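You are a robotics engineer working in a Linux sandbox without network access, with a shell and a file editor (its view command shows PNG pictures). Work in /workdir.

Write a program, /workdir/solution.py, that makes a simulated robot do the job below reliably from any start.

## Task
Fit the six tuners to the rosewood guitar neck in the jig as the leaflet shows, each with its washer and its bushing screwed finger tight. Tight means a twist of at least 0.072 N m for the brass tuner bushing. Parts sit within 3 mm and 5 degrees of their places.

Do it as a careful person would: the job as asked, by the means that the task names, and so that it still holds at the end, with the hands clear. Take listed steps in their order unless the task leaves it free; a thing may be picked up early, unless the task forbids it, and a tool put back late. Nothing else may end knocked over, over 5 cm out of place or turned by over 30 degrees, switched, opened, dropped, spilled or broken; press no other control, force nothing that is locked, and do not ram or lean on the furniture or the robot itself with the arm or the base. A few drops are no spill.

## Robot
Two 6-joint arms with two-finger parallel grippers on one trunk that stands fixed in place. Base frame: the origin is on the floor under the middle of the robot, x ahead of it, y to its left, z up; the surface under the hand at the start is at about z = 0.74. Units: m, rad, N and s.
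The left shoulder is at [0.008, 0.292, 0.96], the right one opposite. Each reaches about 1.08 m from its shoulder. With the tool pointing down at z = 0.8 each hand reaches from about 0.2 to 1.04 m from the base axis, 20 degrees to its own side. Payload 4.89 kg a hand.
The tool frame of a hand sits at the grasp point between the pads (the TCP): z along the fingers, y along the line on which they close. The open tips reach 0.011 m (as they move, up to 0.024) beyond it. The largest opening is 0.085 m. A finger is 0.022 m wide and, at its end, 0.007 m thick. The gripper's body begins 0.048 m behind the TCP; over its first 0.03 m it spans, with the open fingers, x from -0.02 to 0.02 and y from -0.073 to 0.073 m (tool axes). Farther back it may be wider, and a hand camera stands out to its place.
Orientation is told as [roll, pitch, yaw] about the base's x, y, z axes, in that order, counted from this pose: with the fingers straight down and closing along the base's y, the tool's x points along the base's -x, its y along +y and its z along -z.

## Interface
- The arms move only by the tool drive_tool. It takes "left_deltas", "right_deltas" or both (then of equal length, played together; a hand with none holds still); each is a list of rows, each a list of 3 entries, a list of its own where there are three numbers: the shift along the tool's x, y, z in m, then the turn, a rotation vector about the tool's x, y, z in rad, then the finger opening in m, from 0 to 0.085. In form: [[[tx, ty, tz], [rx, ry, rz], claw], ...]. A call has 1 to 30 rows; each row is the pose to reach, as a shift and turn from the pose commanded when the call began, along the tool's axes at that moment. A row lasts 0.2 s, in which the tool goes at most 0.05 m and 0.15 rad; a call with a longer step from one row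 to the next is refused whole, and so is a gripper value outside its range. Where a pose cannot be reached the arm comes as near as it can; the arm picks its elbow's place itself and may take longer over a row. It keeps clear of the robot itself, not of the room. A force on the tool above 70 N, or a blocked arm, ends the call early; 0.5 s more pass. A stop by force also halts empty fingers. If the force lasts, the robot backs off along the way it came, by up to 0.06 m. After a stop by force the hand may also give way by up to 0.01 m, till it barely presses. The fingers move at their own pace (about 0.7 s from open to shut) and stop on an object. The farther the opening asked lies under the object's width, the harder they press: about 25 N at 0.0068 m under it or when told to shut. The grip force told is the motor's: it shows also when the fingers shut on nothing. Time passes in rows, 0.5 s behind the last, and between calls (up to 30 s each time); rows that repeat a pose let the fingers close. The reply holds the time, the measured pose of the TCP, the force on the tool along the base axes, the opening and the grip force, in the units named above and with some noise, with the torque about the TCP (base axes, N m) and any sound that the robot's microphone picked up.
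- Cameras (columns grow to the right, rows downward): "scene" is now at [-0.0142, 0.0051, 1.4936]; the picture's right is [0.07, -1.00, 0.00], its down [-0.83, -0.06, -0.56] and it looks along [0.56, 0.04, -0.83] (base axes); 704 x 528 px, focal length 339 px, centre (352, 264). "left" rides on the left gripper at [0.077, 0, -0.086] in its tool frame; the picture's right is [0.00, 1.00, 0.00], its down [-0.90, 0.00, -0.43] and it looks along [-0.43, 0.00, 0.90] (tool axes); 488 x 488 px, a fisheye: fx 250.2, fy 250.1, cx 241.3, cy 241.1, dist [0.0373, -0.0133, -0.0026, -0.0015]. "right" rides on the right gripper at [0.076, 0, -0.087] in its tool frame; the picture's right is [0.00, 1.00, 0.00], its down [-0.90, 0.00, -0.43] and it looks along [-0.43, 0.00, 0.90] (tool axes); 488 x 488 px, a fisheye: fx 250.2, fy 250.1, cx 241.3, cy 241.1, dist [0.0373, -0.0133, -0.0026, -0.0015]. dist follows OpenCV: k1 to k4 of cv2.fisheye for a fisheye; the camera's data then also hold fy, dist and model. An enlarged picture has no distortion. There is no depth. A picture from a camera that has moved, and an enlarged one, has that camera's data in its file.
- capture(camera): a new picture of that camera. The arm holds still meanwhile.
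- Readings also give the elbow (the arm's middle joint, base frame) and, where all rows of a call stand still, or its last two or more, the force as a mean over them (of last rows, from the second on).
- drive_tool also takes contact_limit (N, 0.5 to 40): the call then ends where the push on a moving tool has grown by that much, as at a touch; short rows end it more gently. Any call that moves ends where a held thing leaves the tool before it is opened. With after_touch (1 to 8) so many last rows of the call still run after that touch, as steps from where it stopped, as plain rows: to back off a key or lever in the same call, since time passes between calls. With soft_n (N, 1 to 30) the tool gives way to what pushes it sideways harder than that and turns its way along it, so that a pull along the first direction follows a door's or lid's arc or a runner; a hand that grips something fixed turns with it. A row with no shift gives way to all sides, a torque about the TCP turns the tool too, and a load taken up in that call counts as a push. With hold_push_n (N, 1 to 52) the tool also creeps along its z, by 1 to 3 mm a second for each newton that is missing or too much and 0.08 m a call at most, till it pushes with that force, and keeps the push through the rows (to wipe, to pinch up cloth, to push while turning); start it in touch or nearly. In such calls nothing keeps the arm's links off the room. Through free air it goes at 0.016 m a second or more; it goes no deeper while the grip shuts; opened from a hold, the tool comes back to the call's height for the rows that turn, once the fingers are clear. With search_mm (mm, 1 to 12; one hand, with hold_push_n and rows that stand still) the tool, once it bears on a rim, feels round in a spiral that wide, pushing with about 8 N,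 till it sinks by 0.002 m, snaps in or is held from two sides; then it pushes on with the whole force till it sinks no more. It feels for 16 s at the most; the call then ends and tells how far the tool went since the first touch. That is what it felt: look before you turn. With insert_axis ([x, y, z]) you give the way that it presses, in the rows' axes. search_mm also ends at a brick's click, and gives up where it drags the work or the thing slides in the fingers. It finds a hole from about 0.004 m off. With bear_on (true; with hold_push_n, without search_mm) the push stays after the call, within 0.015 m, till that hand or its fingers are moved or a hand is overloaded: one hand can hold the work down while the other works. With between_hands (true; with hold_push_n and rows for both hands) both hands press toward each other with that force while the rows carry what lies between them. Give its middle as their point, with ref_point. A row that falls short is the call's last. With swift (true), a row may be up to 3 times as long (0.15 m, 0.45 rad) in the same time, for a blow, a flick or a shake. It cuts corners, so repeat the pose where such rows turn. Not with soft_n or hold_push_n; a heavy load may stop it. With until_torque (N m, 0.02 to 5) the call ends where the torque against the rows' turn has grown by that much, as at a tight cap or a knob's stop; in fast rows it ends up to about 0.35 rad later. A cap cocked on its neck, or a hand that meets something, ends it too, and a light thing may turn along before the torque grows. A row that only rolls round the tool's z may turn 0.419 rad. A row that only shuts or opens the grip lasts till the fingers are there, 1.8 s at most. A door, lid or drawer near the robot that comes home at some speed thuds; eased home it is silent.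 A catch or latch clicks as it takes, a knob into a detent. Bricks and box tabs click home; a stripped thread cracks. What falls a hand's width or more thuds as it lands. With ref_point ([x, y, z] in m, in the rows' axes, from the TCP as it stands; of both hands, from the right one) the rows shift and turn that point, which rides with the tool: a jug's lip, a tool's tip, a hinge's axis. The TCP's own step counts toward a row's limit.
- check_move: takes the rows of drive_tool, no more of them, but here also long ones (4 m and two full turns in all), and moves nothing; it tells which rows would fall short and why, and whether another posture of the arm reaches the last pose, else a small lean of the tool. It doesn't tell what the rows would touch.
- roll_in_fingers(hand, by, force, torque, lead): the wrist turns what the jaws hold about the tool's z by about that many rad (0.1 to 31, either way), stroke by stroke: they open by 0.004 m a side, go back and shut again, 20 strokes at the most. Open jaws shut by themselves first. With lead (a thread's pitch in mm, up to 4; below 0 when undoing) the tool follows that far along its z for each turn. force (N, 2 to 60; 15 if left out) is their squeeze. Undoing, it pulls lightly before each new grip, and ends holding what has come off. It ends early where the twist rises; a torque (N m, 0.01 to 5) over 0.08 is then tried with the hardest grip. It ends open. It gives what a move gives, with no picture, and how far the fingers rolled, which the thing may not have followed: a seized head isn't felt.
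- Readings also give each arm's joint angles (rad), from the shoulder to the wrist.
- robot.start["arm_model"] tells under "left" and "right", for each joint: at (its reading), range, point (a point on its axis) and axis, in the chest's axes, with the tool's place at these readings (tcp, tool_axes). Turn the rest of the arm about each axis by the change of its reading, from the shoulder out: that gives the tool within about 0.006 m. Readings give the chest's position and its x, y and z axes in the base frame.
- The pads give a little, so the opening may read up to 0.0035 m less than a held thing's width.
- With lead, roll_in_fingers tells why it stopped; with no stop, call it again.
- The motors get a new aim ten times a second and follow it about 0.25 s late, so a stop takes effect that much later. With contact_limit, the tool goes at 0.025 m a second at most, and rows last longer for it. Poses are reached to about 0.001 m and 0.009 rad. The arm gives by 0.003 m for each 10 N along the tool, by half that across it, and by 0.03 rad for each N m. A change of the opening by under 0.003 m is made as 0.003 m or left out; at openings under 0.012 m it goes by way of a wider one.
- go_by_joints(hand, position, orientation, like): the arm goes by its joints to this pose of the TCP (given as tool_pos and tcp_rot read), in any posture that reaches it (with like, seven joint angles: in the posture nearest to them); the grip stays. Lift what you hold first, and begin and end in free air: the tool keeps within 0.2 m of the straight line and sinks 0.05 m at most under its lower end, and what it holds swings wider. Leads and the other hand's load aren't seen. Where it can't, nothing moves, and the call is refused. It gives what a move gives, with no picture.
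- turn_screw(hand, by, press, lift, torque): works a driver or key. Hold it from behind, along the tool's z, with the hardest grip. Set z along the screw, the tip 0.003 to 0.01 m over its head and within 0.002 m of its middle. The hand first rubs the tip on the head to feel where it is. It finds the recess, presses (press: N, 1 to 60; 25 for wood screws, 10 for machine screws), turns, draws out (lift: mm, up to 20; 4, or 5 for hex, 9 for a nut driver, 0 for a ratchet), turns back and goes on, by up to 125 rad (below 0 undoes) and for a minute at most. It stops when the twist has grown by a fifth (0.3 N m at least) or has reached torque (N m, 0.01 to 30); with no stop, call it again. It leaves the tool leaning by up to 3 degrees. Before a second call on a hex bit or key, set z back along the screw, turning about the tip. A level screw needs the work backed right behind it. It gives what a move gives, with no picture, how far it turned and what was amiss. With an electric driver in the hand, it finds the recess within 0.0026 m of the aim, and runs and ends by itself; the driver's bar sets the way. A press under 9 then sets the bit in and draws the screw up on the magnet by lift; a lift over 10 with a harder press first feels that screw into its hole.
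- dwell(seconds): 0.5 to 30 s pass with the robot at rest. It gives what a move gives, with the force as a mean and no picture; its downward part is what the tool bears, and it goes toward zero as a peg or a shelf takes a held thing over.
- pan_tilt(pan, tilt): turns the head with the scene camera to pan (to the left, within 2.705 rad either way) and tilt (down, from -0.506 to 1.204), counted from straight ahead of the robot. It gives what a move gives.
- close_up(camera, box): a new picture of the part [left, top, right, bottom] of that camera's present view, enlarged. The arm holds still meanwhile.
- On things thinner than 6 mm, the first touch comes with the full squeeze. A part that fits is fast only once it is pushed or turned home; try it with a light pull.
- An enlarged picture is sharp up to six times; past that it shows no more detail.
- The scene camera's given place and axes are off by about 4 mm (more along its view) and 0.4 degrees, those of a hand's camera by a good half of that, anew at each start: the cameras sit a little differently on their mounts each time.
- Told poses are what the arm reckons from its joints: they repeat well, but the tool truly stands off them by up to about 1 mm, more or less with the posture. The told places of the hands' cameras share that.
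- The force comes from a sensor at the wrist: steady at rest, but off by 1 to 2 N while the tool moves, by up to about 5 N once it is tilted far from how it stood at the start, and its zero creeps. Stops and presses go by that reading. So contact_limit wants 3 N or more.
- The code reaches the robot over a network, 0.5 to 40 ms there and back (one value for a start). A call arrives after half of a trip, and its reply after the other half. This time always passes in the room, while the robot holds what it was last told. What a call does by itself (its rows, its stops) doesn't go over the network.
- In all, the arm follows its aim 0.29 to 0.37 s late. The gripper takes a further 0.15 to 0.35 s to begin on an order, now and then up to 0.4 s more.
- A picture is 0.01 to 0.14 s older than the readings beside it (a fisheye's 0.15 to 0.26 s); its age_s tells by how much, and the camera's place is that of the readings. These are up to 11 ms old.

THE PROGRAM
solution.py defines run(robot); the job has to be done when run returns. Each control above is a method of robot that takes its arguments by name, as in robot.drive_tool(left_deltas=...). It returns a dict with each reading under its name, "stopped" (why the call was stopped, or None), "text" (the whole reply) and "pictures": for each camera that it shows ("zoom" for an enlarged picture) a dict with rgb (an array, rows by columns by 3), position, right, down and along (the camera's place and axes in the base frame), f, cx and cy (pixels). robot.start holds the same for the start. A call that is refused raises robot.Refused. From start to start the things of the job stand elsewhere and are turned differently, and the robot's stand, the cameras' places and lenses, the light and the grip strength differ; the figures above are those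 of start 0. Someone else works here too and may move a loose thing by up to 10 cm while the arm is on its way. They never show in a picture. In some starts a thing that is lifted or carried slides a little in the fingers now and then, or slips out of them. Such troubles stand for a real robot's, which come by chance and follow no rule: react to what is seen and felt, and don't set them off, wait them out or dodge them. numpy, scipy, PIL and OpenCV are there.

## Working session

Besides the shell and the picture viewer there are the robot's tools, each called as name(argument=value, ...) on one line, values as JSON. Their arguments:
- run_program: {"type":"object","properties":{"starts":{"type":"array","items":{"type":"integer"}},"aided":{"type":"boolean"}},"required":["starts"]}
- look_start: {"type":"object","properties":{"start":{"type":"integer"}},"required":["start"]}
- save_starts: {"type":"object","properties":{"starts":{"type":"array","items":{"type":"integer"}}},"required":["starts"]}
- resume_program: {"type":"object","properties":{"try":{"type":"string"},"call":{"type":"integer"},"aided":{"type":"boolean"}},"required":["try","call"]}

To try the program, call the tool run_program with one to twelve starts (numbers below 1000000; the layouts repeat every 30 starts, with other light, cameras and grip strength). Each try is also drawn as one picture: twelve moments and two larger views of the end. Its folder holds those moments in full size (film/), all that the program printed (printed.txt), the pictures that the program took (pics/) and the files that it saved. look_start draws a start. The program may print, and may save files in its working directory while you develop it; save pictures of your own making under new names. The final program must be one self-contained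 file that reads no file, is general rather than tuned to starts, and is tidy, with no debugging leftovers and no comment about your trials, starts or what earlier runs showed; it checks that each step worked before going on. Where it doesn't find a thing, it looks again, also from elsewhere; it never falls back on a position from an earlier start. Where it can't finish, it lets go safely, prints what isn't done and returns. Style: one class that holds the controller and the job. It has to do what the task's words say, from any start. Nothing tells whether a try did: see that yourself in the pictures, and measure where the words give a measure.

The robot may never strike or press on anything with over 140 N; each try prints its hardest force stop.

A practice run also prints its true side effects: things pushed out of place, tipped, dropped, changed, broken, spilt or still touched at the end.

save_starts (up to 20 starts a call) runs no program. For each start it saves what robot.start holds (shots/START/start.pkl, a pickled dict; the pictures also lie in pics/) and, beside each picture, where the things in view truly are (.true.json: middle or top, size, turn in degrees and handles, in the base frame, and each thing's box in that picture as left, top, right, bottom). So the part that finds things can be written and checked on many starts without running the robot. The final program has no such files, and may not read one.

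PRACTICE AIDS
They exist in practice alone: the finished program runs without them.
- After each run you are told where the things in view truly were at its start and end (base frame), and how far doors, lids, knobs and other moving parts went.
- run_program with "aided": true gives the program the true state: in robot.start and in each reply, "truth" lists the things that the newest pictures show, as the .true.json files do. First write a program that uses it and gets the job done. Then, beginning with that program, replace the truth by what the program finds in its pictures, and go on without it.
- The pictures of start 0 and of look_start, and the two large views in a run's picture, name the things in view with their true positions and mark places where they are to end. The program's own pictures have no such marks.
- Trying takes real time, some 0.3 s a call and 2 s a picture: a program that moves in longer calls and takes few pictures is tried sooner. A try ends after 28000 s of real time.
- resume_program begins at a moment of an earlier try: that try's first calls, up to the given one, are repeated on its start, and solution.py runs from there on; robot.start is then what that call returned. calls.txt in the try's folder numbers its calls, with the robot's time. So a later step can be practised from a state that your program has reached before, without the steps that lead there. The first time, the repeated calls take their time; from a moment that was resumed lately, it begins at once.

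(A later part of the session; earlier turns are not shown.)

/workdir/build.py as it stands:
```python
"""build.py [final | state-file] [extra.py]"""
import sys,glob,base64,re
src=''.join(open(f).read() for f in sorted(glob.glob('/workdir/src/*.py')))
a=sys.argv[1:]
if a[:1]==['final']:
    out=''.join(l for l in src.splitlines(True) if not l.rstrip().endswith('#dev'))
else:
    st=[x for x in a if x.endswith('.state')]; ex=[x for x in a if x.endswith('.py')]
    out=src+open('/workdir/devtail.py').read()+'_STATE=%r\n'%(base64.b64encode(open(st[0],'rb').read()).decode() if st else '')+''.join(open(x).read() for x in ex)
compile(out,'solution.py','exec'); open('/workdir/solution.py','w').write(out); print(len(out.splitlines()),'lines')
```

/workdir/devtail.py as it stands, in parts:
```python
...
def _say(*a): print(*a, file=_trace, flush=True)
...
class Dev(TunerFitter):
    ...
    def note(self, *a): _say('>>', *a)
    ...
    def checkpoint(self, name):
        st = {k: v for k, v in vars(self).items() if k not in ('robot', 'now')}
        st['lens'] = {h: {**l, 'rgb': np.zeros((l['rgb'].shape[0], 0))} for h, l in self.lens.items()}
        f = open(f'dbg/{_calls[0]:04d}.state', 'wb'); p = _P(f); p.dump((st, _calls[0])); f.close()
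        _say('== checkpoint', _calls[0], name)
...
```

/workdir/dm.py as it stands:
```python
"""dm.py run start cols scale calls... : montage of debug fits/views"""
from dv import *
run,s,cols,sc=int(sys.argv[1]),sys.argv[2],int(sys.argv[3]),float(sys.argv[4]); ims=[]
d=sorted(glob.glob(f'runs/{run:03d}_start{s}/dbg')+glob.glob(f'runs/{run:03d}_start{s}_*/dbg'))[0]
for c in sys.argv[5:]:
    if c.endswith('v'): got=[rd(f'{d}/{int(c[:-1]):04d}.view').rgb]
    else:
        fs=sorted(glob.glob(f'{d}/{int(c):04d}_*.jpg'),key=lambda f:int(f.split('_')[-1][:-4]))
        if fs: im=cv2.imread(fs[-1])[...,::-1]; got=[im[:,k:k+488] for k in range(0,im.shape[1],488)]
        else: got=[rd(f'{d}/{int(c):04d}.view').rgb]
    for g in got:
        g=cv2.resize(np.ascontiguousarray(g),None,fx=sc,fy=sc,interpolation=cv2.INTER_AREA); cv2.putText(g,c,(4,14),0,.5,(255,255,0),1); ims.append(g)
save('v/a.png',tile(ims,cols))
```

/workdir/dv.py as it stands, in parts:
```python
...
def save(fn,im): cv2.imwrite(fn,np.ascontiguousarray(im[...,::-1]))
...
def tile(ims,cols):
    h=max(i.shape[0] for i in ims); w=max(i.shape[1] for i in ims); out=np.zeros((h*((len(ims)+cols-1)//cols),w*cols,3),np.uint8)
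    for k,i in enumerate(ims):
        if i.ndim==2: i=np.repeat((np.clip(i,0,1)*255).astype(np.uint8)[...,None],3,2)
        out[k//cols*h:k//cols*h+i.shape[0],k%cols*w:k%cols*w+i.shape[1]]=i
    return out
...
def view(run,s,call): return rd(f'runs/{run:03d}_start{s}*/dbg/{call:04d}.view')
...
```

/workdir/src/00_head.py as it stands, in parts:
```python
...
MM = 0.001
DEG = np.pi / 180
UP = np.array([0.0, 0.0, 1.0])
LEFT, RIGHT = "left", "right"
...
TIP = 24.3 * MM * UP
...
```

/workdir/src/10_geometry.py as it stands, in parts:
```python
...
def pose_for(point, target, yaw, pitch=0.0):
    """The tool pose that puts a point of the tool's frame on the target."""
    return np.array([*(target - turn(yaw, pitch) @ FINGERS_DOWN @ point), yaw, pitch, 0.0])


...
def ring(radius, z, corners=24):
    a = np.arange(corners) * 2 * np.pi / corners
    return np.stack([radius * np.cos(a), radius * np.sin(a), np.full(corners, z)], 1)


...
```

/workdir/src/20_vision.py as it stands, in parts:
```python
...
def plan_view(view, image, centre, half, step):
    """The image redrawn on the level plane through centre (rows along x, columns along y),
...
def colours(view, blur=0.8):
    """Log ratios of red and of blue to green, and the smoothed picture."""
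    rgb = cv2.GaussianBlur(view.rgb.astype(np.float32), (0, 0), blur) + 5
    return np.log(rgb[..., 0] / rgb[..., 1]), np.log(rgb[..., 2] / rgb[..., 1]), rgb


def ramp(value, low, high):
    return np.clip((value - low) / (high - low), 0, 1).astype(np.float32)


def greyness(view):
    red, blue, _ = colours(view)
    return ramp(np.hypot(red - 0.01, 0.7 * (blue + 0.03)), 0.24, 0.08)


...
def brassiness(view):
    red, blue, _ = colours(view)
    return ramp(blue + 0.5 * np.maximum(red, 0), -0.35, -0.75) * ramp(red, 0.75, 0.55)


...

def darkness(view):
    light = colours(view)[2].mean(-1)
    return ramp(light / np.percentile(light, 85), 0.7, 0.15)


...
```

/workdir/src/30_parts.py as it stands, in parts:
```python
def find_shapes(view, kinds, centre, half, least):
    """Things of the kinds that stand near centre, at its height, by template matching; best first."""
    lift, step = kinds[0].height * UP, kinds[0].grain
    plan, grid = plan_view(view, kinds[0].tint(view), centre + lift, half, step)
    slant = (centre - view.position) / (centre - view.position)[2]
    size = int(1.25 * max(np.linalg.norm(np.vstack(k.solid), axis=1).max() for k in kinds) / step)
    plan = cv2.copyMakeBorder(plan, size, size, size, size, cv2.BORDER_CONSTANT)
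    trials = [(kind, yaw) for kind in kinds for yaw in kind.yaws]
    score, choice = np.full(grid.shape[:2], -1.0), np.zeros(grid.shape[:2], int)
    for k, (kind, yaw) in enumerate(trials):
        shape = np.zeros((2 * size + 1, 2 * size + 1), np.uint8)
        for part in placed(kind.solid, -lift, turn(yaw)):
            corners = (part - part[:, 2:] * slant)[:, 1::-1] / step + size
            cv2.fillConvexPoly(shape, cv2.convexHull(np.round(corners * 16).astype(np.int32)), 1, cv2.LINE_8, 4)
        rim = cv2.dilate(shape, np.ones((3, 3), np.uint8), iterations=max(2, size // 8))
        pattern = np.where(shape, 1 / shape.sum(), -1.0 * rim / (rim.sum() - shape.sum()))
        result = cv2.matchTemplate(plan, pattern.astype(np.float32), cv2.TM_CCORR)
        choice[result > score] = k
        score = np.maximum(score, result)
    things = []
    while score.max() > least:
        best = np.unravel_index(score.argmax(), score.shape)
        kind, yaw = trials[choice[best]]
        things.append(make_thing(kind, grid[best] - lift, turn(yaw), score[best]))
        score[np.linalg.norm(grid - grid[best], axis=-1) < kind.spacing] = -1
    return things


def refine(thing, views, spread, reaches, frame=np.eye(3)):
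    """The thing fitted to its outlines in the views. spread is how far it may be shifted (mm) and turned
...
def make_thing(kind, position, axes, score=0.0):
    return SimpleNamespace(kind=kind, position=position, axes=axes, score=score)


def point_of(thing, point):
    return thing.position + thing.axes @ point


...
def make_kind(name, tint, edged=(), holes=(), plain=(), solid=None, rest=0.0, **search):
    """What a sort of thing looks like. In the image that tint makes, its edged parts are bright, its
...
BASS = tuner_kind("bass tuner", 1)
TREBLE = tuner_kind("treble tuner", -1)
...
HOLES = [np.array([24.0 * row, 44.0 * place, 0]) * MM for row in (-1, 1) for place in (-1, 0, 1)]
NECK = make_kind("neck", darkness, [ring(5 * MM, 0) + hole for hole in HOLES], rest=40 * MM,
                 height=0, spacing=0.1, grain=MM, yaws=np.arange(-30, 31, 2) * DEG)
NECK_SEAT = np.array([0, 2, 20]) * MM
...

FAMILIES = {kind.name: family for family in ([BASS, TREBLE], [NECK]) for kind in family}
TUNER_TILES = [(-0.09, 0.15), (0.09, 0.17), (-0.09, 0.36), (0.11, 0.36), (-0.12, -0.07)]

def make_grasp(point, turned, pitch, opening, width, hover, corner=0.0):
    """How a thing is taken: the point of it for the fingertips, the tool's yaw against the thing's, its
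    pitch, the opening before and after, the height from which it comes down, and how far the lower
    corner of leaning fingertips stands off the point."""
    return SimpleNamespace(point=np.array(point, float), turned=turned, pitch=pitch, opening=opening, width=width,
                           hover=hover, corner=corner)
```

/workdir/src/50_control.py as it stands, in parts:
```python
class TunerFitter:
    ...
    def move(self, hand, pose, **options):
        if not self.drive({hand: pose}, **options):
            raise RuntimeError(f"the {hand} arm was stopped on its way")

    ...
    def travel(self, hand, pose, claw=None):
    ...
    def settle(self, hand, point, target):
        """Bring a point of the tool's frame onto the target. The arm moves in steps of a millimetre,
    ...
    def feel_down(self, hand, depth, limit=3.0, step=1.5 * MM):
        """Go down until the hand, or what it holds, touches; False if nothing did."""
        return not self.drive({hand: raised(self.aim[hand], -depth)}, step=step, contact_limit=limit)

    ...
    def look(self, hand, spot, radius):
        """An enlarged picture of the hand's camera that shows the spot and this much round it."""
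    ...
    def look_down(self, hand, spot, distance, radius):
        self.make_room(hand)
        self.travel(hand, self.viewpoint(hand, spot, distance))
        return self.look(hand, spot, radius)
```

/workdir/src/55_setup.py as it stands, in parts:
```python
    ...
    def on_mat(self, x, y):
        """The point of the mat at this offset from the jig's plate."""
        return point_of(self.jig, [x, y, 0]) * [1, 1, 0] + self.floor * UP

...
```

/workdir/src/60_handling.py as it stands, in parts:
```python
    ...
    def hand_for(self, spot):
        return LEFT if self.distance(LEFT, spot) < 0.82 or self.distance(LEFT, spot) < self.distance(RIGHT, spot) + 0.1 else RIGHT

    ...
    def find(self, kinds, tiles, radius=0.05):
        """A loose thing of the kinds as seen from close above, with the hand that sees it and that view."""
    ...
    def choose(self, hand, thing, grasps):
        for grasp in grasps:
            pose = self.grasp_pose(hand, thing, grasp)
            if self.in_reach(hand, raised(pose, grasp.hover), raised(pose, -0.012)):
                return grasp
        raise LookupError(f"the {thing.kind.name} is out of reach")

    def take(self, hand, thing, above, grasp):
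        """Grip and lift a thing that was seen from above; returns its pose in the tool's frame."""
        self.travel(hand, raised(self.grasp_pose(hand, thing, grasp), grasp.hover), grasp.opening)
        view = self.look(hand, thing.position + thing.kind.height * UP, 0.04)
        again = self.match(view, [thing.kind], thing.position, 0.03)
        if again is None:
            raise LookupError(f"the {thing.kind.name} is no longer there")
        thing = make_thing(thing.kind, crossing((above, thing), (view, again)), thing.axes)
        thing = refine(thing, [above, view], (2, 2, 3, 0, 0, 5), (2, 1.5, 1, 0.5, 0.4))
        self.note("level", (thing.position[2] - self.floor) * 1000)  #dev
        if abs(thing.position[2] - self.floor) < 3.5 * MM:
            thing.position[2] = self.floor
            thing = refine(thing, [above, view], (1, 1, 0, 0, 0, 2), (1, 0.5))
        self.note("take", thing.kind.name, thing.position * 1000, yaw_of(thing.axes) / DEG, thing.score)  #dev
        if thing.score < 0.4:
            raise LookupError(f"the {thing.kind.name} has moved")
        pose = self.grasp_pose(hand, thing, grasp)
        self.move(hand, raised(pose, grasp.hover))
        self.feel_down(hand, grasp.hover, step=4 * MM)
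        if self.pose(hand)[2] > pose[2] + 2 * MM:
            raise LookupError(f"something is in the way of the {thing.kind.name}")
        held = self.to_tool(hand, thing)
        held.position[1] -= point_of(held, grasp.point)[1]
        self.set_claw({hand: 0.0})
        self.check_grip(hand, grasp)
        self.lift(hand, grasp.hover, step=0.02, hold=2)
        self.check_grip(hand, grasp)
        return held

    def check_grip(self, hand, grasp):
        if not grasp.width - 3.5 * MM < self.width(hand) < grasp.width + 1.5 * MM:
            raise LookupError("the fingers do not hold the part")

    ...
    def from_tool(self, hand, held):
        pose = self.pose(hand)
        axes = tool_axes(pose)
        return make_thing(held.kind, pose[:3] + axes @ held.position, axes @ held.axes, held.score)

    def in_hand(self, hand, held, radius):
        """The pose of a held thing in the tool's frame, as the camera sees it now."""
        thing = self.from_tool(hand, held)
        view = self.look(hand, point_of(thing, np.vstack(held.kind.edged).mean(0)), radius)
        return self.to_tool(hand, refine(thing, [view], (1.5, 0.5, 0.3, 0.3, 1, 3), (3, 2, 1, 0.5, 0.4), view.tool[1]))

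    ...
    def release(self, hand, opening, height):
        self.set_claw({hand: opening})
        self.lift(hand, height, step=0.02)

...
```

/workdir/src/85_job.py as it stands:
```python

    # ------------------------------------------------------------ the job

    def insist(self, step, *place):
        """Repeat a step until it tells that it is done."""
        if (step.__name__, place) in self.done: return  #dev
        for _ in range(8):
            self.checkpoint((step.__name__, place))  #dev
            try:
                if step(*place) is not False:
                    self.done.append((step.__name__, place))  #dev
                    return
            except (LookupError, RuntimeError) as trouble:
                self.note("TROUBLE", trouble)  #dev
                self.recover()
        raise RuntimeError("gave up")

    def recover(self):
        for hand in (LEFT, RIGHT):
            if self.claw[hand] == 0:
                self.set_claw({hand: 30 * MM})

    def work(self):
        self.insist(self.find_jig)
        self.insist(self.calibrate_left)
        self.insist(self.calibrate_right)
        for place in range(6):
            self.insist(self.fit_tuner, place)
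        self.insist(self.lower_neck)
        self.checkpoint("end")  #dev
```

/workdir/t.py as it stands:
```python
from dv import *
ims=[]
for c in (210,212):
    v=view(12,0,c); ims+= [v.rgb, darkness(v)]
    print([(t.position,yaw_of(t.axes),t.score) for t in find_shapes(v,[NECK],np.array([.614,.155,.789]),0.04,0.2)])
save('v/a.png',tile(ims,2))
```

View /workdir/v/a.png

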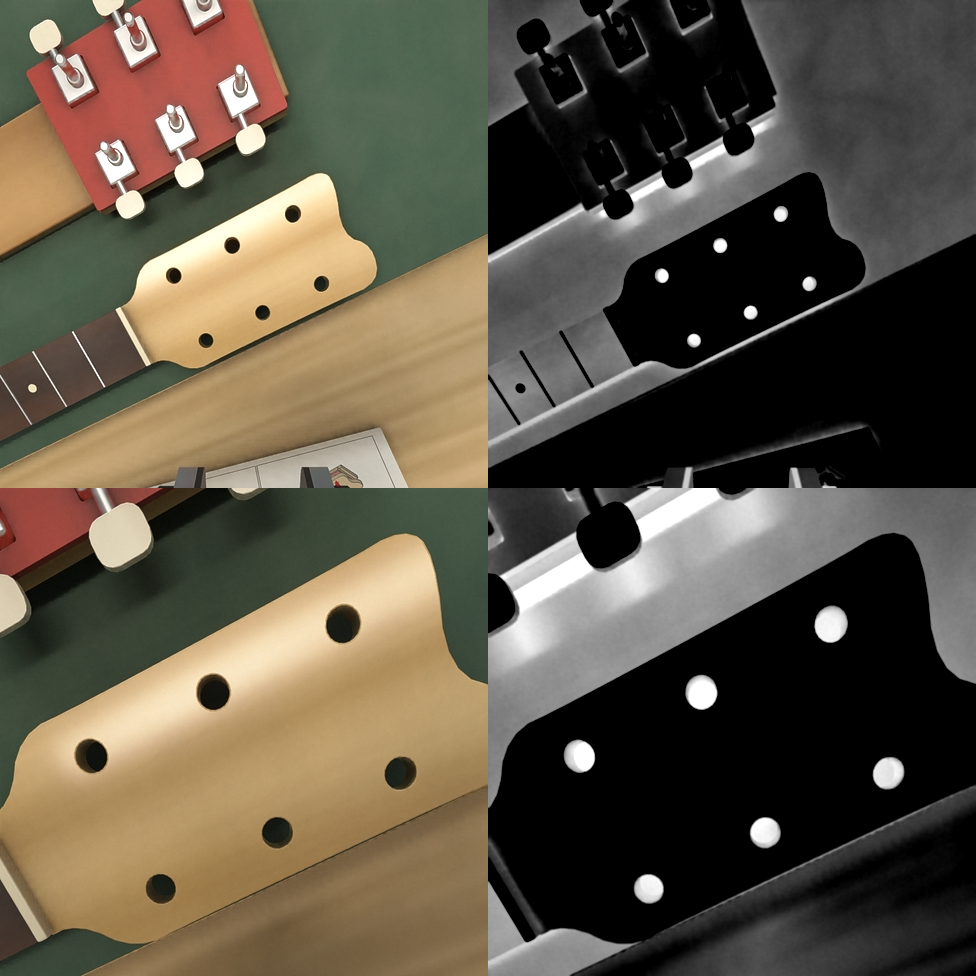

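```bash
cd /workdir && python3 - <<'E'
import re
p='src/30_parts.py'; s=open(p).read()
s=s.replace('''    plan, grid = plan_view(view, kinds[0].tint(view), centre + lift, half, step)
    slant = (centre - view.position) / (centre - view.position)[2]
    size = int(1.25 * max(np.linalg.norm(np.vstack(k.solid), axis=1).max() for k in kinds) / step)
    plan = cv2.copyMakeBorder(plan, size, size, size, size, cv2.BORDER_CONSTANT)
''','''    slant = (centre - view.position) / (centre - view.position)[2]
    size = int(1.25 * max(np.linalg.norm(np.vstack(k.solid), axis=1).max() for k in kinds) / step)
    plan, grid = plan_view(view, kinds[0].tint(view), centre + lift, np.add(half, size * step), step)
    grid = grid[size:-size, size:-size]
''')
open(p,'w').write(s)
E
python3 t.py && python3 build.py runs/011_start0/dbg/0208.state
```

```text
[(array([0.614, 0.155, 0.789]), np.float64(0.0), np.float64(0.6492893099784851))]
[(array([0.614, 0.155, 0.789]), np.float64(0.0), np.float64(0.7471736669540405))]
960 lines
```

resume_program(try="011_start0", call=208)

```text
start 0: the program ran to its end; ended at 327 s after 27 calls; force stops 0; side effects: none; picture: runs/013_start0/film.png
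truly, at the start (base frame, m): rosewood guitar neck middle [0.614, -0.071, 0.783], turned -90.0 degrees; bass side tuner middle [0.599, 0.339, 0.768], turned -39.0 degrees; tuner washer middle [0.394, -0.05, 0.758], turned -90.0 degrees; bass side tuner middle [0.4, 0.371, 0.768], turned -179.0 degrees; tuner washer middle [0.394, -0.094, 0.758], turned -90.0 degrees; bass side tuner middle [0.408, 0.252, 0.768], turned 21.0 degrees; tuner washer middle [0.394, -0.138, 0.758], turned -90.0 degrees; treble side tuner middle [0.346, 0.239, 0.768], turned -103.0 degrees; tuner washer middle [0.394, -0.182, 0.758], turned -90.0 degrees; treble side tuner middle [0.346, 0.345, 0.768], turned 105.0 degrees; tuner washer middle [0.394, -0.226, 0.758], turned -90.0 degrees; treble side tuner middle [0.347, 0.396, 0.768], turned -92.0 degrees; tuner washer middle [0.394, -0.27, 0.758], turned -90.0 degrees; brass tuner bushing middle [0.394, 0.18, 0.755], turned 171.0 degrees; brass tuner bushing middle [0.421, -0.08, 0.755], turned 1.0 degrees; brass tuner bushing middle [0.372, 0.068, 0.755], turned -153.0 degrees
truly, at the end (base frame, m): rosewood guitar neck middle [0.487, -0.071, 0.792], turned -90.0 degrees; bass side tuner middle [0.45, 0.196, 0.792], turned -90.0 degrees; tuner washer middle [0.394, -0.05, 0.758], turned -90.0 degrees; bass side tuner middle [0.45, 0.151, 0.792], turned -89.0 degrees; tuner washer middle [0.394, -0.094, 0.758], turned -90.0 degrees; bass side tuner middle [0.45, 0.108, 0.792], turned -91.0 degrees; tuner washer middle [0.394, -0.138, 0.758], turned -90.0 degrees; treble side tuner middle [0.523, 0.152, 0.792], turned -89.0 degrees; tuner washer middle [0.394, -0.182, 0.758], turned -90.0 degrees; treble side tuner middle [0.523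, 0.108, 0.792], turned -89.0 degrees; tuner washer middle [0.394, -0.226, 0.758], turned -90.0 degrees; treble side tuner middle [0.523, 0.196, 0.792], turned -89.0 degrees; tuner washer middle [0.394, -0.27, 0.758], turned -90.0 degrees; brass tuner bushing middle [0.394, 0.18, 0.755], turned 171.0 degrees; brass tuner bushing middle [0.421, -0.08, 0.755], turned 1.0 degrees; brass tuner bushing middle [0.372, 0.068, 0.755], turned -154.0 degrees
```

```bash
cd /workdir && cut -c1-330 runs/013_start0/trace.txt | tail -32; python3 dm.py 13 0 2 1 $(ls runs/013_start0/dbg/*.view | tail -3 | sed 's/.*\/0*//; s/.view//')
```

```text
   fit 0212_2 [-0.    0.   -0.06 -0.    0.    0.  ] [1.]
213 288.6 check_move  | every row is in reach
214 291.4 drive_tool  l [  614.2    49.5   859.1 -1571.      2.      0. ] w26.0 g0.2 F[0.6, -0.6, 0.5] M[0.1, 0.08, 0.01] | 
215 292.9 drive_tool  l [  614.     49.7   838.6 -1571.      2.      0. ] w59.9 g0.1 F[0.2, -1.5, 0.1] M[0.24, 0.01, 0.02] | 
216 292.9 check_move  | every row is in reach
217 296.1 drive_tool  r [ 612.4 -280.   858.1 1567.     4.     3. ] w14.0 g0.0 F[-0.5, -0.3, 0.6] M[0.03, -0.09, 0.0] | 
218 297.6 drive_tool  r [ 612.1 -280.2  837.1 1571.     3.     5. ] w68.3 g0.1 F[0.0, -0.4, 0.9] M[0.05, -0.03, -0.01] | 
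219 297.6 close_up {'camera': 'left'}
   fit 0219_3 [0.04 0.04 0.33 0.   0.   0.14] [1. 1.]
>> neck [613.7287 154.9565 789.462 ] 2.809415606264719e-05 1.0
220 300.4 drive_tool {'contact_limit': 4} l [  614.6    49.4   799.  -1571.      2.      0. ] w59.9 g0.1 F[0.6, -0.8, 0.8] M[0.13, 0.07, 0.01] r [ 612.  -280.5  797.4 1571.     3.     5. ] w68.3 g0.0 F[0.3, -0.6, 0.7] M[0.09, 0.02, 0.01] | 
221 302.5 drive_tool  l [  614.3    49.4   798.9 -1573.      0.      0. ] w43.7 g24.3 F[0.1, 0.3, 0.7] M[0.01, -0.39, 0.0] r [ 612.2 -280.4  797.6 1571.     3.     4. ] w53.2 g24.9 F[0.0, 0.3, 3.1] M[-0.06, 0.57, -0.02] | 
222 303.7 drive_tool  l [  614.3    49.4   798.8 -1573.      0.      0. ] w43.7 g24.9 F[-0.1, 0.5, 3.0] M[0.07, 0.56, -0.07] r [ 612.2 -280.5  797.6 1571.     3.     4. ] w53.2 g24.1 F[0.4, 0.2, 0.9] M[0.03, -0.57, 0.03] | 
223 305.8 drive_tool  l [  614.     49.4   848.1 -1573.      2.      0. ] w43.7 g24.0 F[0.9, -1.4, -2.0] M[0.08, 0.53, 0.02] r [ 612.8 -280.5  845.7 1571.     2.     5. ] w53.2 g24.8 F[-0.5, 0.8, -2.4] M[-0.04, -0.47, 0.1] | 
224 308.9 drive_tool  l [  488.2    49.2   847.4 -1574.      0.      0. ] w43.7 g24.6 F[-0.1, 0.1, -1.9] M[-0.02, 0.41, -0.04] r [ 486.3 -280.5  846.7 1569.     3.     5. ] w53.2 g24.5 F[0.6, 0.0, -2.4] M[-0.03, -0.37, 0.04] | 
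225 308.9 close_up {'camera': 'left'}
   fit 0225_4 [ 1.23 -0.17 -0.71  1.8  12.86 -3.71] [0.91]
>> neck miss [ 2.0066 -0.3526  6.7499] [ 1.7978 12.8616 -4.8322] 0.9051724137931034
226 310.4 drive_tool  l [  486.5    49.8   840.9 -1568.      2.      0. ] w43.7 g25.0 F[-0.3, -2.1, -2.3] M[0.09, 0.07, 0.04] r [ 486.3 -280.3  840.3 1576.     2.     5. ] w53.2 g24.9 F[0.1, 1.1, -1.2] M[0.05, -0.12, 0.01] | 
227 310.4 close_up {'camera': 'left'}
   fit 0227_5 [ 0.14 -0.05 -0.5  -1.72 -2.   -1.59] [0.9]
>> neck miss [-0.1863  0.2187 -0.0373] [ 2.0455 10.8654 -0.4133] 0.896551724137931
228 315.1 drive_tool {'contact_limit': 8} l [  486.3    49.4   811.2 -1568.      2.      0. ] w43.7 g24.6 F[-0.5, -0.3, -1.5] M[0.05, 0.23, -0.11] r [ 485.9 -280.5  810.6 1574.     3.     5. ] w53.2 g25.0 F[0.4, 0.1, -1.6] M[-0.05, -0.28, -0.06] | 
229 316.7 drive_tool {'contact_limit': 8} l [  486.2    49.6   809.7 -1566.      2.     -1. ] w43.7 g24.8 F[-0.4, -0.7, -1.7] M[0.08, 0.06, -0.08] r [ 486.2 -280.2  807.1 1576.     2.     3. ] w53.2 g24.9 F[0.3, 0.2, -1.7] M[-0.01, -0.11, -0.12] | stopped in row 5 (left hand): TOUCH
>> neck down [-0.7076  0.019   1.7621]
230 317.9 drive_tool  l [  486.2    49.6   809.7 -1566.      2.     -1. ] w59.1 g0.1 F[-0.2, -0.3, 1.0] M[0.05, -0.06, 0.0] r [ 486.2 -280.2  807.1 1576.     2.     3. ] w68.9 g0.2 F[0.4, -0.3, 0.5] M[0.02, 0.04, 0.01] | 
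231 319.2 drive_tool  l [  486.2    49.6   809.7 -1566.      2.     -1. ] w59.1 g0.1 F[0.0, -0.7, 1.1] M[0.1, -0.02, 0.0] r [ 486.2 -280.3  807.1 1576.     2.     3. ] w68.9 g0.0 F[0.2, -0.3, 0.6] M[0.02, 0.03, 0.0] | 
232 320.5 drive_tool  l [  485.8    50.4   859.4 -1566.      2.      0. ] w59.1 g0.1 F[0.1, -0.3, 0.2] M[0.06, 0.02, -0.03] r [ 486.  -280.4  857.  1576.     2.     3. ] w68.9 g0.1 F[-0.3, 0.2, 0.2] M[-0.04, -0.04, 0.0] | 
233 324.1 drive_tool  r [ 419.9 -449.8 1050.7    2.     3.    -2. ] w68.9 g0.0 F[0.1, 0.2, 0.3] M[-0.03, 0.0, -0.01] | 
234 327.2 drive_tool  l [ 538.9  124.6  892.5 -557.   138.     2. ] w59.1 g0.1 F[-0.5, -0.5, 0.0] M[0.06, -0.09, -0.02] | 
235 327.2 close_up {'camera': 'left'}
== checkpoint 235 end
```

View /workdir/v/a.png

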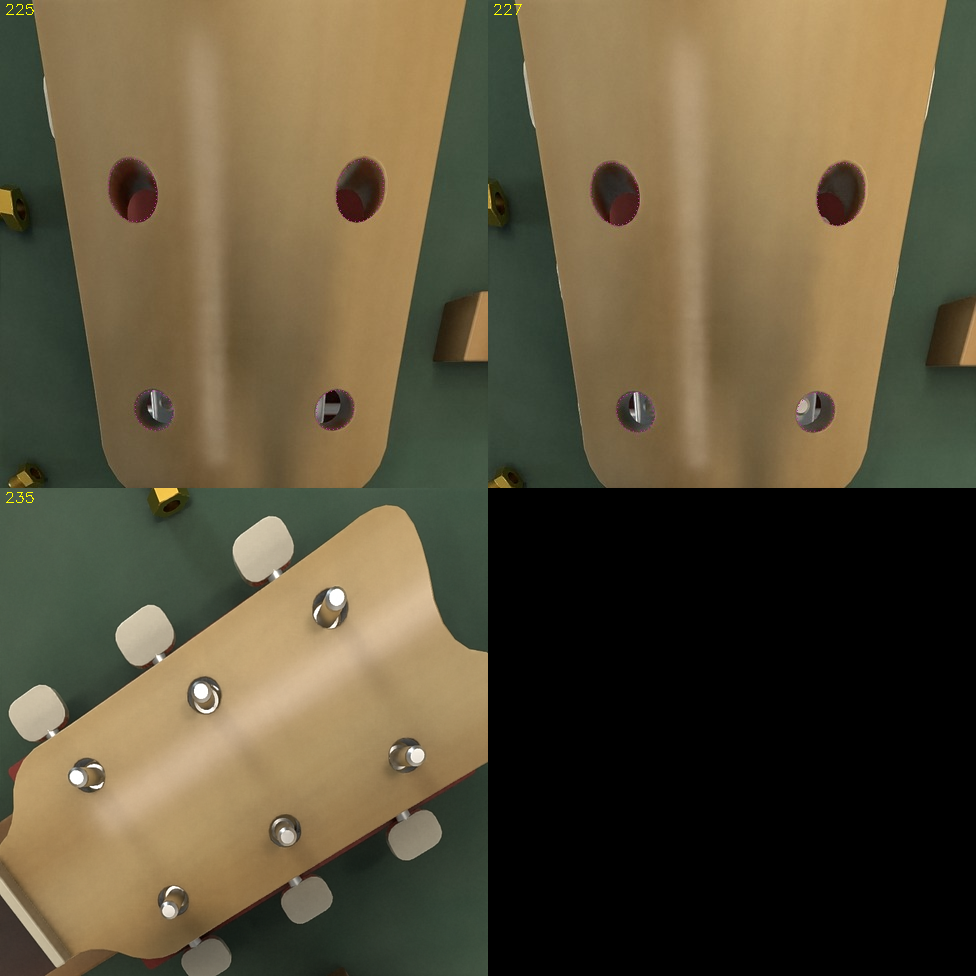

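```bash
cd /workdir && tail -3 runs/013_start0/calls.txt | cut -c1-200; cat > x.py <<'E'
def _MAIN(job):
    def tr():
        for t in job.last.get('truth',[]) if isinstance(job.last.get('truth'),list) else [job.last.get('truth')]: _say('T',t)
    oc=job.call
    def call(name,**a):
        job.last=oc(name,**a); return job.last
    job.call=call
    seat=point_of(job.jig,NECK_SEAT)
    job.look(LEFT,seat,0.07); tr()
    for t in ((-0.12,-0.07),(-0.12,-0.29),(-0.12,-0.51)):
        spot=job.on_mat(*t)
        job.look_down(job.hand_for(spot),spot,0.33,0.15)
    spot=job.on_mat(-0.093,-0.203)+9*MM*UP
    job.look_down(LEFT,spot,0.21,0.04)
    job.travel(LEFT,pose_for(TIP,spot+0.03*UP,-90*DEG),22*MM)
    job.look(LEFT,spot,0.03); tr()
    job.travel(LEFT,pose_for(TIP,spot+0.003*UP,-90*DEG),22*MM)
    job.look(LEFT,spot,0.02)
E
python3 build.py runs/013_start0/dbg/0235.state x.py
```

```text
233 324.1 s drive_tool
234 327.2 s drive_tool
235 327.2 s close_up
978 lines
```

resume_program(try="013_start0", call=235, aided=true)

```text
start 0: the program ran to its end; ended at 350 s after 16 calls; force stops 0; side effects: none; picture: runs/014_start0/film.png
truly, at the start (base frame, m): rosewood guitar neck middle [0.614, -0.071, 0.783], turned -90.0 degrees; bass side tuner middle [0.599, 0.339, 0.768], turned -39.0 degrees; tuner washer middle [0.394, -0.05, 0.758], turned -90.0 degrees; bass side tuner middle [0.4, 0.371, 0.768], turned -179.0 degrees; tuner washer middle [0.394, -0.094, 0.758], turned -90.0 degrees; bass side tuner middle [0.408, 0.252, 0.768], turned 21.0 degrees; tuner washer middle [0.394, -0.138, 0.758], turned -90.0 degrees; treble side tuner middle [0.346, 0.239, 0.768], turned -103.0 degrees; tuner washer middle [0.394, -0.182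, 0.758], turned -90.0 degrees; treble side tuner middle [0.346, 0.345, 0.768], turned 105.0 degrees; tuner washer middle [0.394, -0.226, 0.758], turned -90.0 degrees; treble side tuner middle [0.347, 0.396, 0.768], turned -92.0 degrees; tuner washer middle [0.394, -0.27, 0.758], turned -90.0 degrees; brass tuner bushing middle [0.394, 0.18, 0.755], turned 171.0 degrees; brass tuner bushing middle [0.421, -0.08, 0.755], turned 1.0 degrees; brass tuner bushing middle [0.372, 0.068, 0.755], turned -153.0 degrees
truly, at the end (base frame, m): rosewood guitar neck middle [0.487, -0.071, 0.792], turned -90.0 degrees; bass side tuner middle [0.45, 0.196, 0.792], turned -90.0 degrees; tuner washer middle [0.394, -0.05, 0.758], turned -90.0 degrees; bass side tuner middle [0.45, 0.151, 0.792], turned -89.0 degrees; tuner washer middle [0.394, -0.094, 0.758], turned -90.0 degrees; bass side tuner middle [0.45, 0.108, 0.792], turned -91.0 degrees; tuner washer middle [0.394, -0.138, 0.758], turned -90.0 degrees; treble side tuner middle [0.523, 0.152, 0.792], turned -89.0 degrees; tuner washer middle [0.394, -0.182, 0.758], turned -90.0 degrees; treble side tuner middle [0.523, 0.108, 0.792], turned -89.0 degrees; tuner washer middle [0.394, -0.226, 0.758], turned -90.0 degrees; treble side tuner middle [0.523, 0.196, 0.792], turned -89.0 degrees; tuner washer middle [0.394, -0.27, 0.758], turned -90.0 degrees; brass tuner bushing middle [0.394, 0.18, 0.755], turned 171.0 degrees; brass tuner bushing middle [0.421, -0.08, 0.755], turned 1.0 degrees; brass tuner bushing middle [0.372, 0.068, 0.755], turned -154.0 degrees
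```

```bash
cd /workdir && grep '^T' runs/014_start0/trace.txt | cut -c1-260 | head -24; python3 dm.py 14 0 3 0.9 $(ls runs/014_start0/dbg/*.view | tail -6 | sed 's/.*\/0*//; s/.view//')
```

```text
T {'name': 'rosewood guitar neck', 'centre': [0.487, -0.071, 0.792], 'size': [0.618, 0.079, 0.028], 'yaw': -90.0, 'tilt': 0, 'foot_top_z': [0.778, 0.806]}
T {'name': 'bass side tuner', 'centre': [0.45, 0.196, 0.792], 'size': [0.023, 0.043, 0.038], 'yaw': -90.0, 'tilt': 0, 'foot_top_z': [0.773, 0.811]}
T {'name': 'tuner washer', 'centre': [0.394, -0.05, 0.758], 'size': [0.014, 0.014, 0.002], 'yaw': -90.0, 'tilt': 0, 'foot_top_z': [0.757, 0.758]}
T {'name': 'bass side tuner', 'centre': [0.45, 0.151, 0.792], 'size': [0.023, 0.043, 0.038], 'yaw': -89.0, 'tilt': 0, 'foot_top_z': [0.773, 0.811]}
T {'name': 'tuner washer', 'centre': [0.394, -0.094, 0.758], 'size': [0.014, 0.014, 0.002], 'yaw': -90.0, 'tilt': 0, 'foot_top_z': [0.757, 0.758]}
T {'name': 'bass side tuner', 'centre': [0.45, 0.108, 0.792], 'size': [0.023, 0.043, 0.038], 'yaw': -91.0, 'tilt': 0, 'foot_top_z': [0.773, 0.811]}
T {'name': 'tuner washer', 'centre': [0.394, -0.138, 0.758], 'size': [0.014, 0.014, 0.002], 'yaw': -90.0, 'tilt': 0, 'foot_top_z': [0.757, 0.758]}
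T {'name': 'treble side tuner', 'centre': [0.523, 0.152, 0.792], 'size': [0.023, 0.043, 0.038], 'yaw': -89.0, 'tilt': 0, 'foot_top_z': [0.773, 0.811]}
T {'name': 'tuner washer', 'centre': [0.394, -0.182, 0.758], 'size': [0.014, 0.014, 0.002], 'yaw': -90.0, 'tilt': 0, 'foot_top_z': [0.757, 0.758]}
T {'name': 'treble side tuner', 'centre': [0.523, 0.108, 0.792], 'size': [0.023, 0.043, 0.038], 'yaw': -89.0, 'tilt': 0, 'foot_top_z': [0.773, 0.811]}
T {'name': 'tuner washer', 'centre': [0.394, -0.226, 0.758], 'size': [0.014, 0.014, 0.002], 'yaw': -90.0, 'tilt': 0, 'foot_top_z': [0.757, 0.758]}
T {'name': 'treble side tuner', 'centre': [0.523, 0.196, 0.792], 'size': [0.023, 0.043, 0.038], 'yaw': -89.0, 'tilt': 0, 'foot_top_z': [0.773, 0.811]}
T {'name': 'tuner washer', 'centre': [0.394, -0.27, 0.758], 'size': [0.014, 0.014, 0.002], 'yaw': -90.0, 'tilt': 0, 'foot_top_z': [0.757, 0.758]}
T {'name': 'brass tuner bushing', 'centre': [0.394, 0.18, 0.755], 'size': [0.012, 0.014, 0.014], 'yaw': 171.0, 'tilt': 90, 'foot_top_z': [0.749, 0.761]}
T {'name': 'brass tuner bushing', 'centre': [0.421, -0.08, 0.755], 'size': [0.012, 0.014, 0.014], 'yaw': 1.0, 'tilt': 90, 'foot_top_z': [0.749, 0.761]}
T {'name': 'brass tuner bushing', 'centre': [0.372, 0.068, 0.755], 'size': [0.012, 0.014, 0.014], 'yaw': -154.0, 'tilt': 90, 'foot_top_z': [0.749, 0.761]}
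T {'name': 'rosewood guitar neck', 'centre': [0.487, -0.071, 0.792], 'size': [0.618, 0.079, 0.028], 'yaw': -90.0, 'tilt': 0, 'foot_top_z': [0.778, 0.806]}
T {'name': 'bass side tuner', 'centre': [0.45, 0.196, 0.792], 'size': [0.023, 0.043, 0.038], 'yaw': -90.0, 'tilt': 0, 'foot_top_z': [0.773, 0.811]}
T {'name': 'tuner washer', 'centre': [0.394, -0.05, 0.758], 'size': [0.014, 0.014, 0.002], 'yaw': -90.0, 'tilt': 0, 'foot_top_z': [0.757, 0.758]}
T {'name': 'bass side tuner', 'centre': [0.45, 0.151, 0.792], 'size': [0.023, 0.043, 0.038], 'yaw': -89.0, 'tilt': 0, 'foot_top_z': [0.773, 0.811]}
T {'name': 'tuner washer', 'centre': [0.394, -0.094, 0.758], 'size': [0.014, 0.014, 0.002], 'yaw': -90.0, 'tilt': 0, 'foot_top_z': [0.757, 0.758]}
T {'name': 'bass side tuner', 'centre': [0.45, 0.108, 0.792], 'size': [0.023, 0.043, 0.038], 'yaw': -91.0, 'tilt': 0, 'foot_top_z': [0.773, 0.811]}
T {'name': 'tuner washer', 'centre': [0.394, -0.138, 0.758], 'size': [0.014, 0.014, 0.002], 'yaw': -90.0, 'tilt': 0, 'foot_top_z': [0.757, 0.758]}
T {'name': 'treble side tuner', 'centre': [0.523, 0.152, 0.792], 'size': [0.023, 0.043, 0.038], 'yaw': -89.0, 'tilt': 0, 'foot_top_z': [0.773, 0.811]}
```

View /workdir/v/a.png

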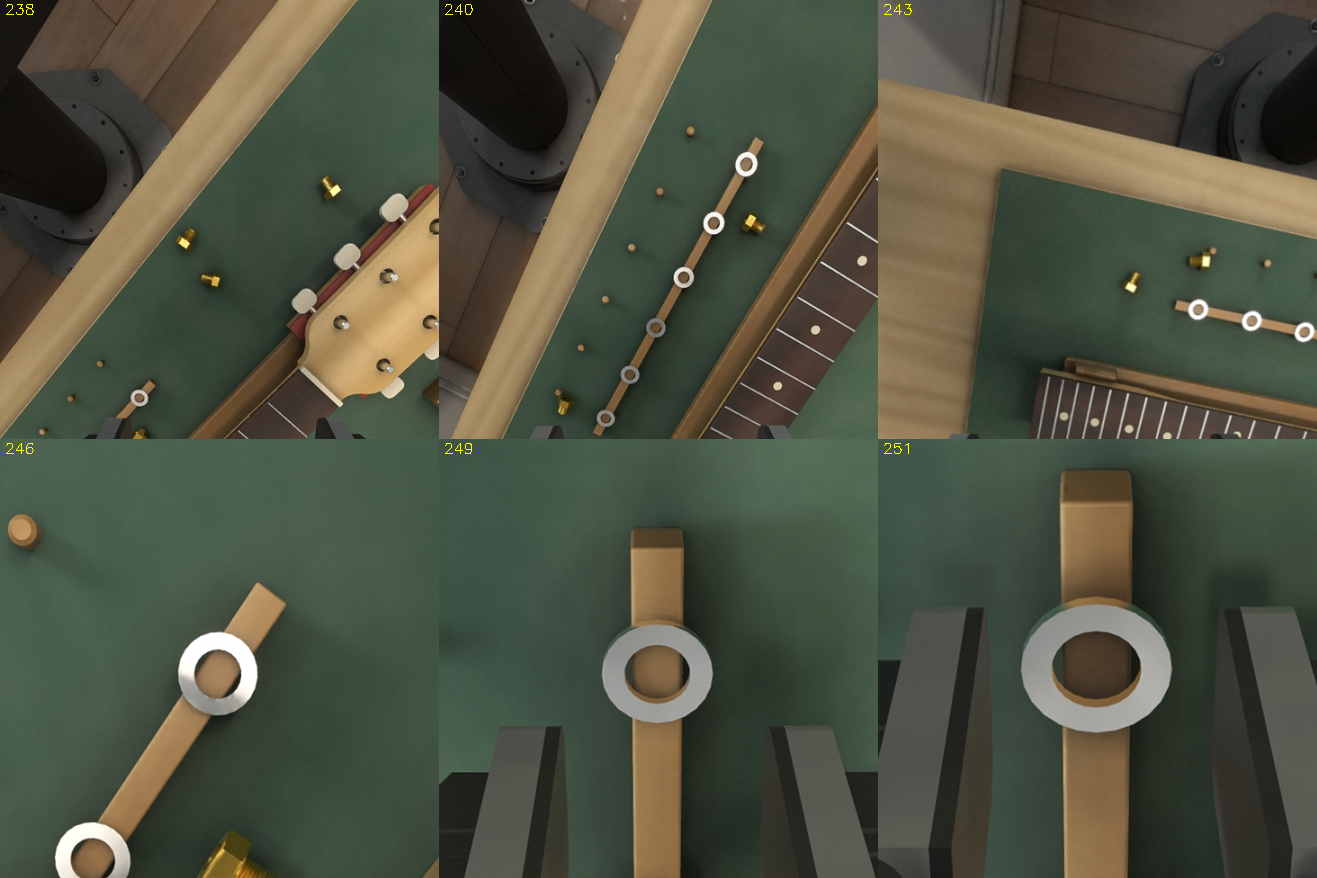

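```bash
cd /workdir && python3 - <<'E'
p='src/30_parts.py'; s=open(p).read()
s=s.replace('''FAMILIES = {kind.name: family for family in ([BASS, TREBLE], [NECK]) for kind in family}
''','''POST_HEIGHT = 14 * MM
POST = np.vstack([ring(3 * MM, -3 * MM), ring(3 * MM, POST_HEIGHT)])
SEAT = make_kind("hole", woodiness, holes=[ring(5 * MM, 0)], plain=[POST])

WASHER_TOP = 1.5 * MM
WASHER = make_kind(
    "washer", greyness, [ring(7 * MM, WASHER_TOP)], [ring(4.2 * MM, WASHER_TOP)], rest=8 * MM,
    solid=[np.vstack([np.roll(ring(r * MM, WASHER_TOP), k, 0)[:2] for r in (4.2, 7)]) for k in range(24)],
    height=WASHER_TOP, spacing=10 * MM, grain=0.5 * MM, yaws=[0.0])
FRONT_TILES = [(-0.12, -0.29), (-0.12, -0.07), (-0.12, -0.51)]

FAMILIES = {kind.name: family for family in ([BASS, TREBLE], [NECK], [WASHER]) for kind in family}
''')
open(p,'w').write(s)
p='src/20_vision.py'; s=open(p).read()
s=s.replace('''def darkness(view):''','''def woodiness(view):
    red, blue, _ = colours(view)
    return ramp(red - blue, 0.15, 0.45) * (1 - darkness(view))


def darkness(view):''')
open(p,'w').write(s)
p='src/60_handling.py'; s=open(p).read()
s=s.replace('''        if abs(thing.position[2] - self.floor) < 3.5 * MM:
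            thing.position[2] = self.floor
            thing = refine(thing, [above, view], (1, 1, 0, 0, 0, 2), (1, 0.5))
''','''        for level in (self.floor, self.floor + thing.kind.rest):
            if abs(thing.position[2] - level) < 3 * MM:
                thing.position[2] = level
                thing = refine(thing, [view], (1, 1, 0, 0, 0, 2), (2, 1, 0.5))
''')
open(p,'w').write(s)
E
cat > src/75_washers.py <<'E'

    # ------------------------------------------------------------ the washers

    def fit_washer(self, place):
        hand, washer, above = self.find([WASHER], FRONT_TILES, 0.03)
        washer.axes = self.jig.axes
        grasp = self.choose(hand, washer, [make_grasp([0, 0, -2 * MM], turned * DEG, 0, 20 * MM, 14 * MM, 30 * MM)
                                           for turned in (-90, 90)])
        held = self.take(hand, washer, above, grasp)
        seat = make_thing(SEAT, point_of(self.jig, NECK_SEAT + HOLES[place]), np.eye(3))
        yaw = self.aim[hand][3]
        self.travel(hand, pose_for(held.position, seat.position + 35 * MM * UP, yaw))
        self.check_grip(hand, grasp)
        was = held.position  #dev
        held = self.in_hand(hand, held, 0.015)
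        self.note("held", was * 1000, held.position * 1000, held.score)  #dev
        was = seat.position  #dev
        seat = refine(seat, [self.look(hand, seat.position, 0.015)], (1.5, 1.5, 0, 0, 0, 0), (2, 1, 0.5, 0.4))
        self.note("seat", (seat.position - was) * 1000, seat.score)  #dev
        self.move(hand, pose_for(held.position, seat.position + 17 * MM * UP, yaw), hold=2)
        self.settle(hand, held.position, seat.position + 17 * MM * UP)
        self.feel_down(hand, 20 * MM, step=2 * MM)
        self.note("down", (self.from_tool(hand, held).position - seat.position) * 1000)  #dev
        self.look(hand, seat.position, 0.015)
        self.release(hand, grasp.opening, 30 * MM)
        self.look_down(hand, seat.position, 0.16, 0.015)
E
sed -i 's/        self.checkpoint("end")  #dev/        for place in range(6):\n            self.insist(self.fit_washer, place)\n        self.checkpoint("end")  #dev/' src/85_job.py
cat > x.py <<'E'
def _MAIN(job):
    for place in range(2): job.fit_washer(place); job.checkpoint(place)
E
python3 build.py runs/013_start0/dbg/0235.state x.py
```

```text
1007 lines
```

resume_program(try="013_start0", call=235)

```text
start 0: the program crashed; ended at 338 s after 7 calls; force stops 0; side effects: none; picture: runs/015_start0/film.png
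truly, at the start (base frame, m): rosewood guitar neck middle [0.614, -0.071, 0.783], turned -90.0 degrees; bass side tuner middle [0.599, 0.339, 0.768], turned -39.0 degrees; tuner washer middle [0.394, -0.05, 0.758], turned -90.0 degrees; bass side tuner middle [0.4, 0.371, 0.768], turned -179.0 degrees; tuner washer middle [0.394, -0.094, 0.758], turned -90.0 degrees; bass side tuner middle [0.408, 0.252, 0.768], turned 21.0 degrees; tuner washer middle [0.394, -0.138, 0.758], turned -90.0 degrees; treble side tuner middle [0.346, 0.239, 0.768], turned -103.0 degrees; tuner washer middle [0.394, -0.182, 0.758], turned -90.0 degrees; treble side tuner middle [0.346, 0.345, 0.768], turned 105.0 degrees; tuner washer middle [0.394, -0.226, 0.758], turned -90.0 degrees; treble side tuner middle [0.347, 0.396, 0.768], turned -92.0 degrees; tuner washer middle [0.394, -0.27, 0.758], turned -90.0 degrees; brass tuner bushing middle [0.394, 0.18, 0.755], turned 171.0 degrees; brass tuner bushing middle [0.421, -0.08, 0.755], turned 1.0 degrees; brass tuner bushing middle [0.372, 0.068, 0.755], turned -153.0 degrees
truly, at the end (base frame, m): rosewood guitar neck middle [0.487, -0.071, 0.792], turned -90.0 degrees; bass side tuner middle [0.45, 0.196, 0.792], turned -90.0 degrees; tuner washer middle [0.394, -0.05, 0.758], turned -90.0 degrees; bass side tuner middle [0.45, 0.151, 0.792], turned -89.0 degrees; tuner washer middle [0.394, -0.094, 0.758], turned -90.0 degrees; bass side tuner middle [0.45, 0.108, 0.792], turned -91.0 degrees; tuner washer middle [0.394, -0.138, 0.758], turned -90.0 degrees; treble side tuner middle [0.523, 0.152, 0.792], turned -89.0 degrees; tuner washer middle [0.394, -0.182, 0.758], turned -90.0 degrees; treble side tuner middle [0.523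, 0.108, 0.792], turned -89.0 degrees; tuner washer middle [0.394, -0.226, 0.758], turned -90.0 degrees; treble side tuner middle [0.523, 0.196, 0.792], turned -89.0 degrees; tuner washer middle [0.394, -0.27, 0.758], turned -90.0 degrees; brass tuner bushing middle [0.394, 0.18, 0.755], turned 171.0 degrees; brass tuner bushing middle [0.421, -0.08, 0.755], turned 1.0 degrees; brass tuner bushing middle [0.372, 0.068, 0.755], turned -154.0 degrees
Traceback (most recent call last):
  File "solution.py", line 1002, in run
    try: _MAIN(job)
         ~~~~~^^^^^
  File "solution.py", line 1007, in _MAIN
    for place in range(2): job.fit_washer(place); job.checkpoint(place)
                           ~~~~~~~~~~~~~~^^^^^^^
  File "solution.py", line 883, in fit_washer
    hand, washer, above = self.find([WASHER], FRONT_TILES, 0.03)
                          ~~~~~~~~~^^^^^^^^^^^^^^^^^^^^^^^^^^^^^
  File "solution.py", line 705, in find
    raise LookupError(f"no loose {kinds[0].name} is to be seen")
LookupError: no loose washer is to be seen
```

```bash
cd /workdir && cat > t.py <<'E'
from dv import *
ims=[]
for c,y in ((238,.08),(240,-.14),(243,-.36),(246,-.05)):
    v=view(14,0,c); ims+= [greyness(v),brassiness(v)]
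    print([(t.position.round(3).tolist(),round(float(t.score),2)) for t in find_shapes(v,[WASHER],np.array([.37,y,.757]),0.135,0.25)])
save('v/a.png',cv2.resize(tile(ims,4),None,fx=.6,fy=.6,interpolation=cv2.INTER_AREA))
E
python3 t.py
```

```text
[([0.394, -0.05, 0.757], 0.34)]
[([0.394, -0.182, 0.757], 0.42), ([0.394, -0.27, 0.757], 0.38), ([0.394, -0.226, 0.757], 0.37), ([0.394, -0.138, 0.757], 0.36), ([0.394, -0.094, 0.757], 0.31), ([0.394, -0.05, 0.757], 0.26)]
[]
[([0.394, -0.05, 0.757], 0.54), ([0.394, -0.094, 0.757], 0.48)]
```

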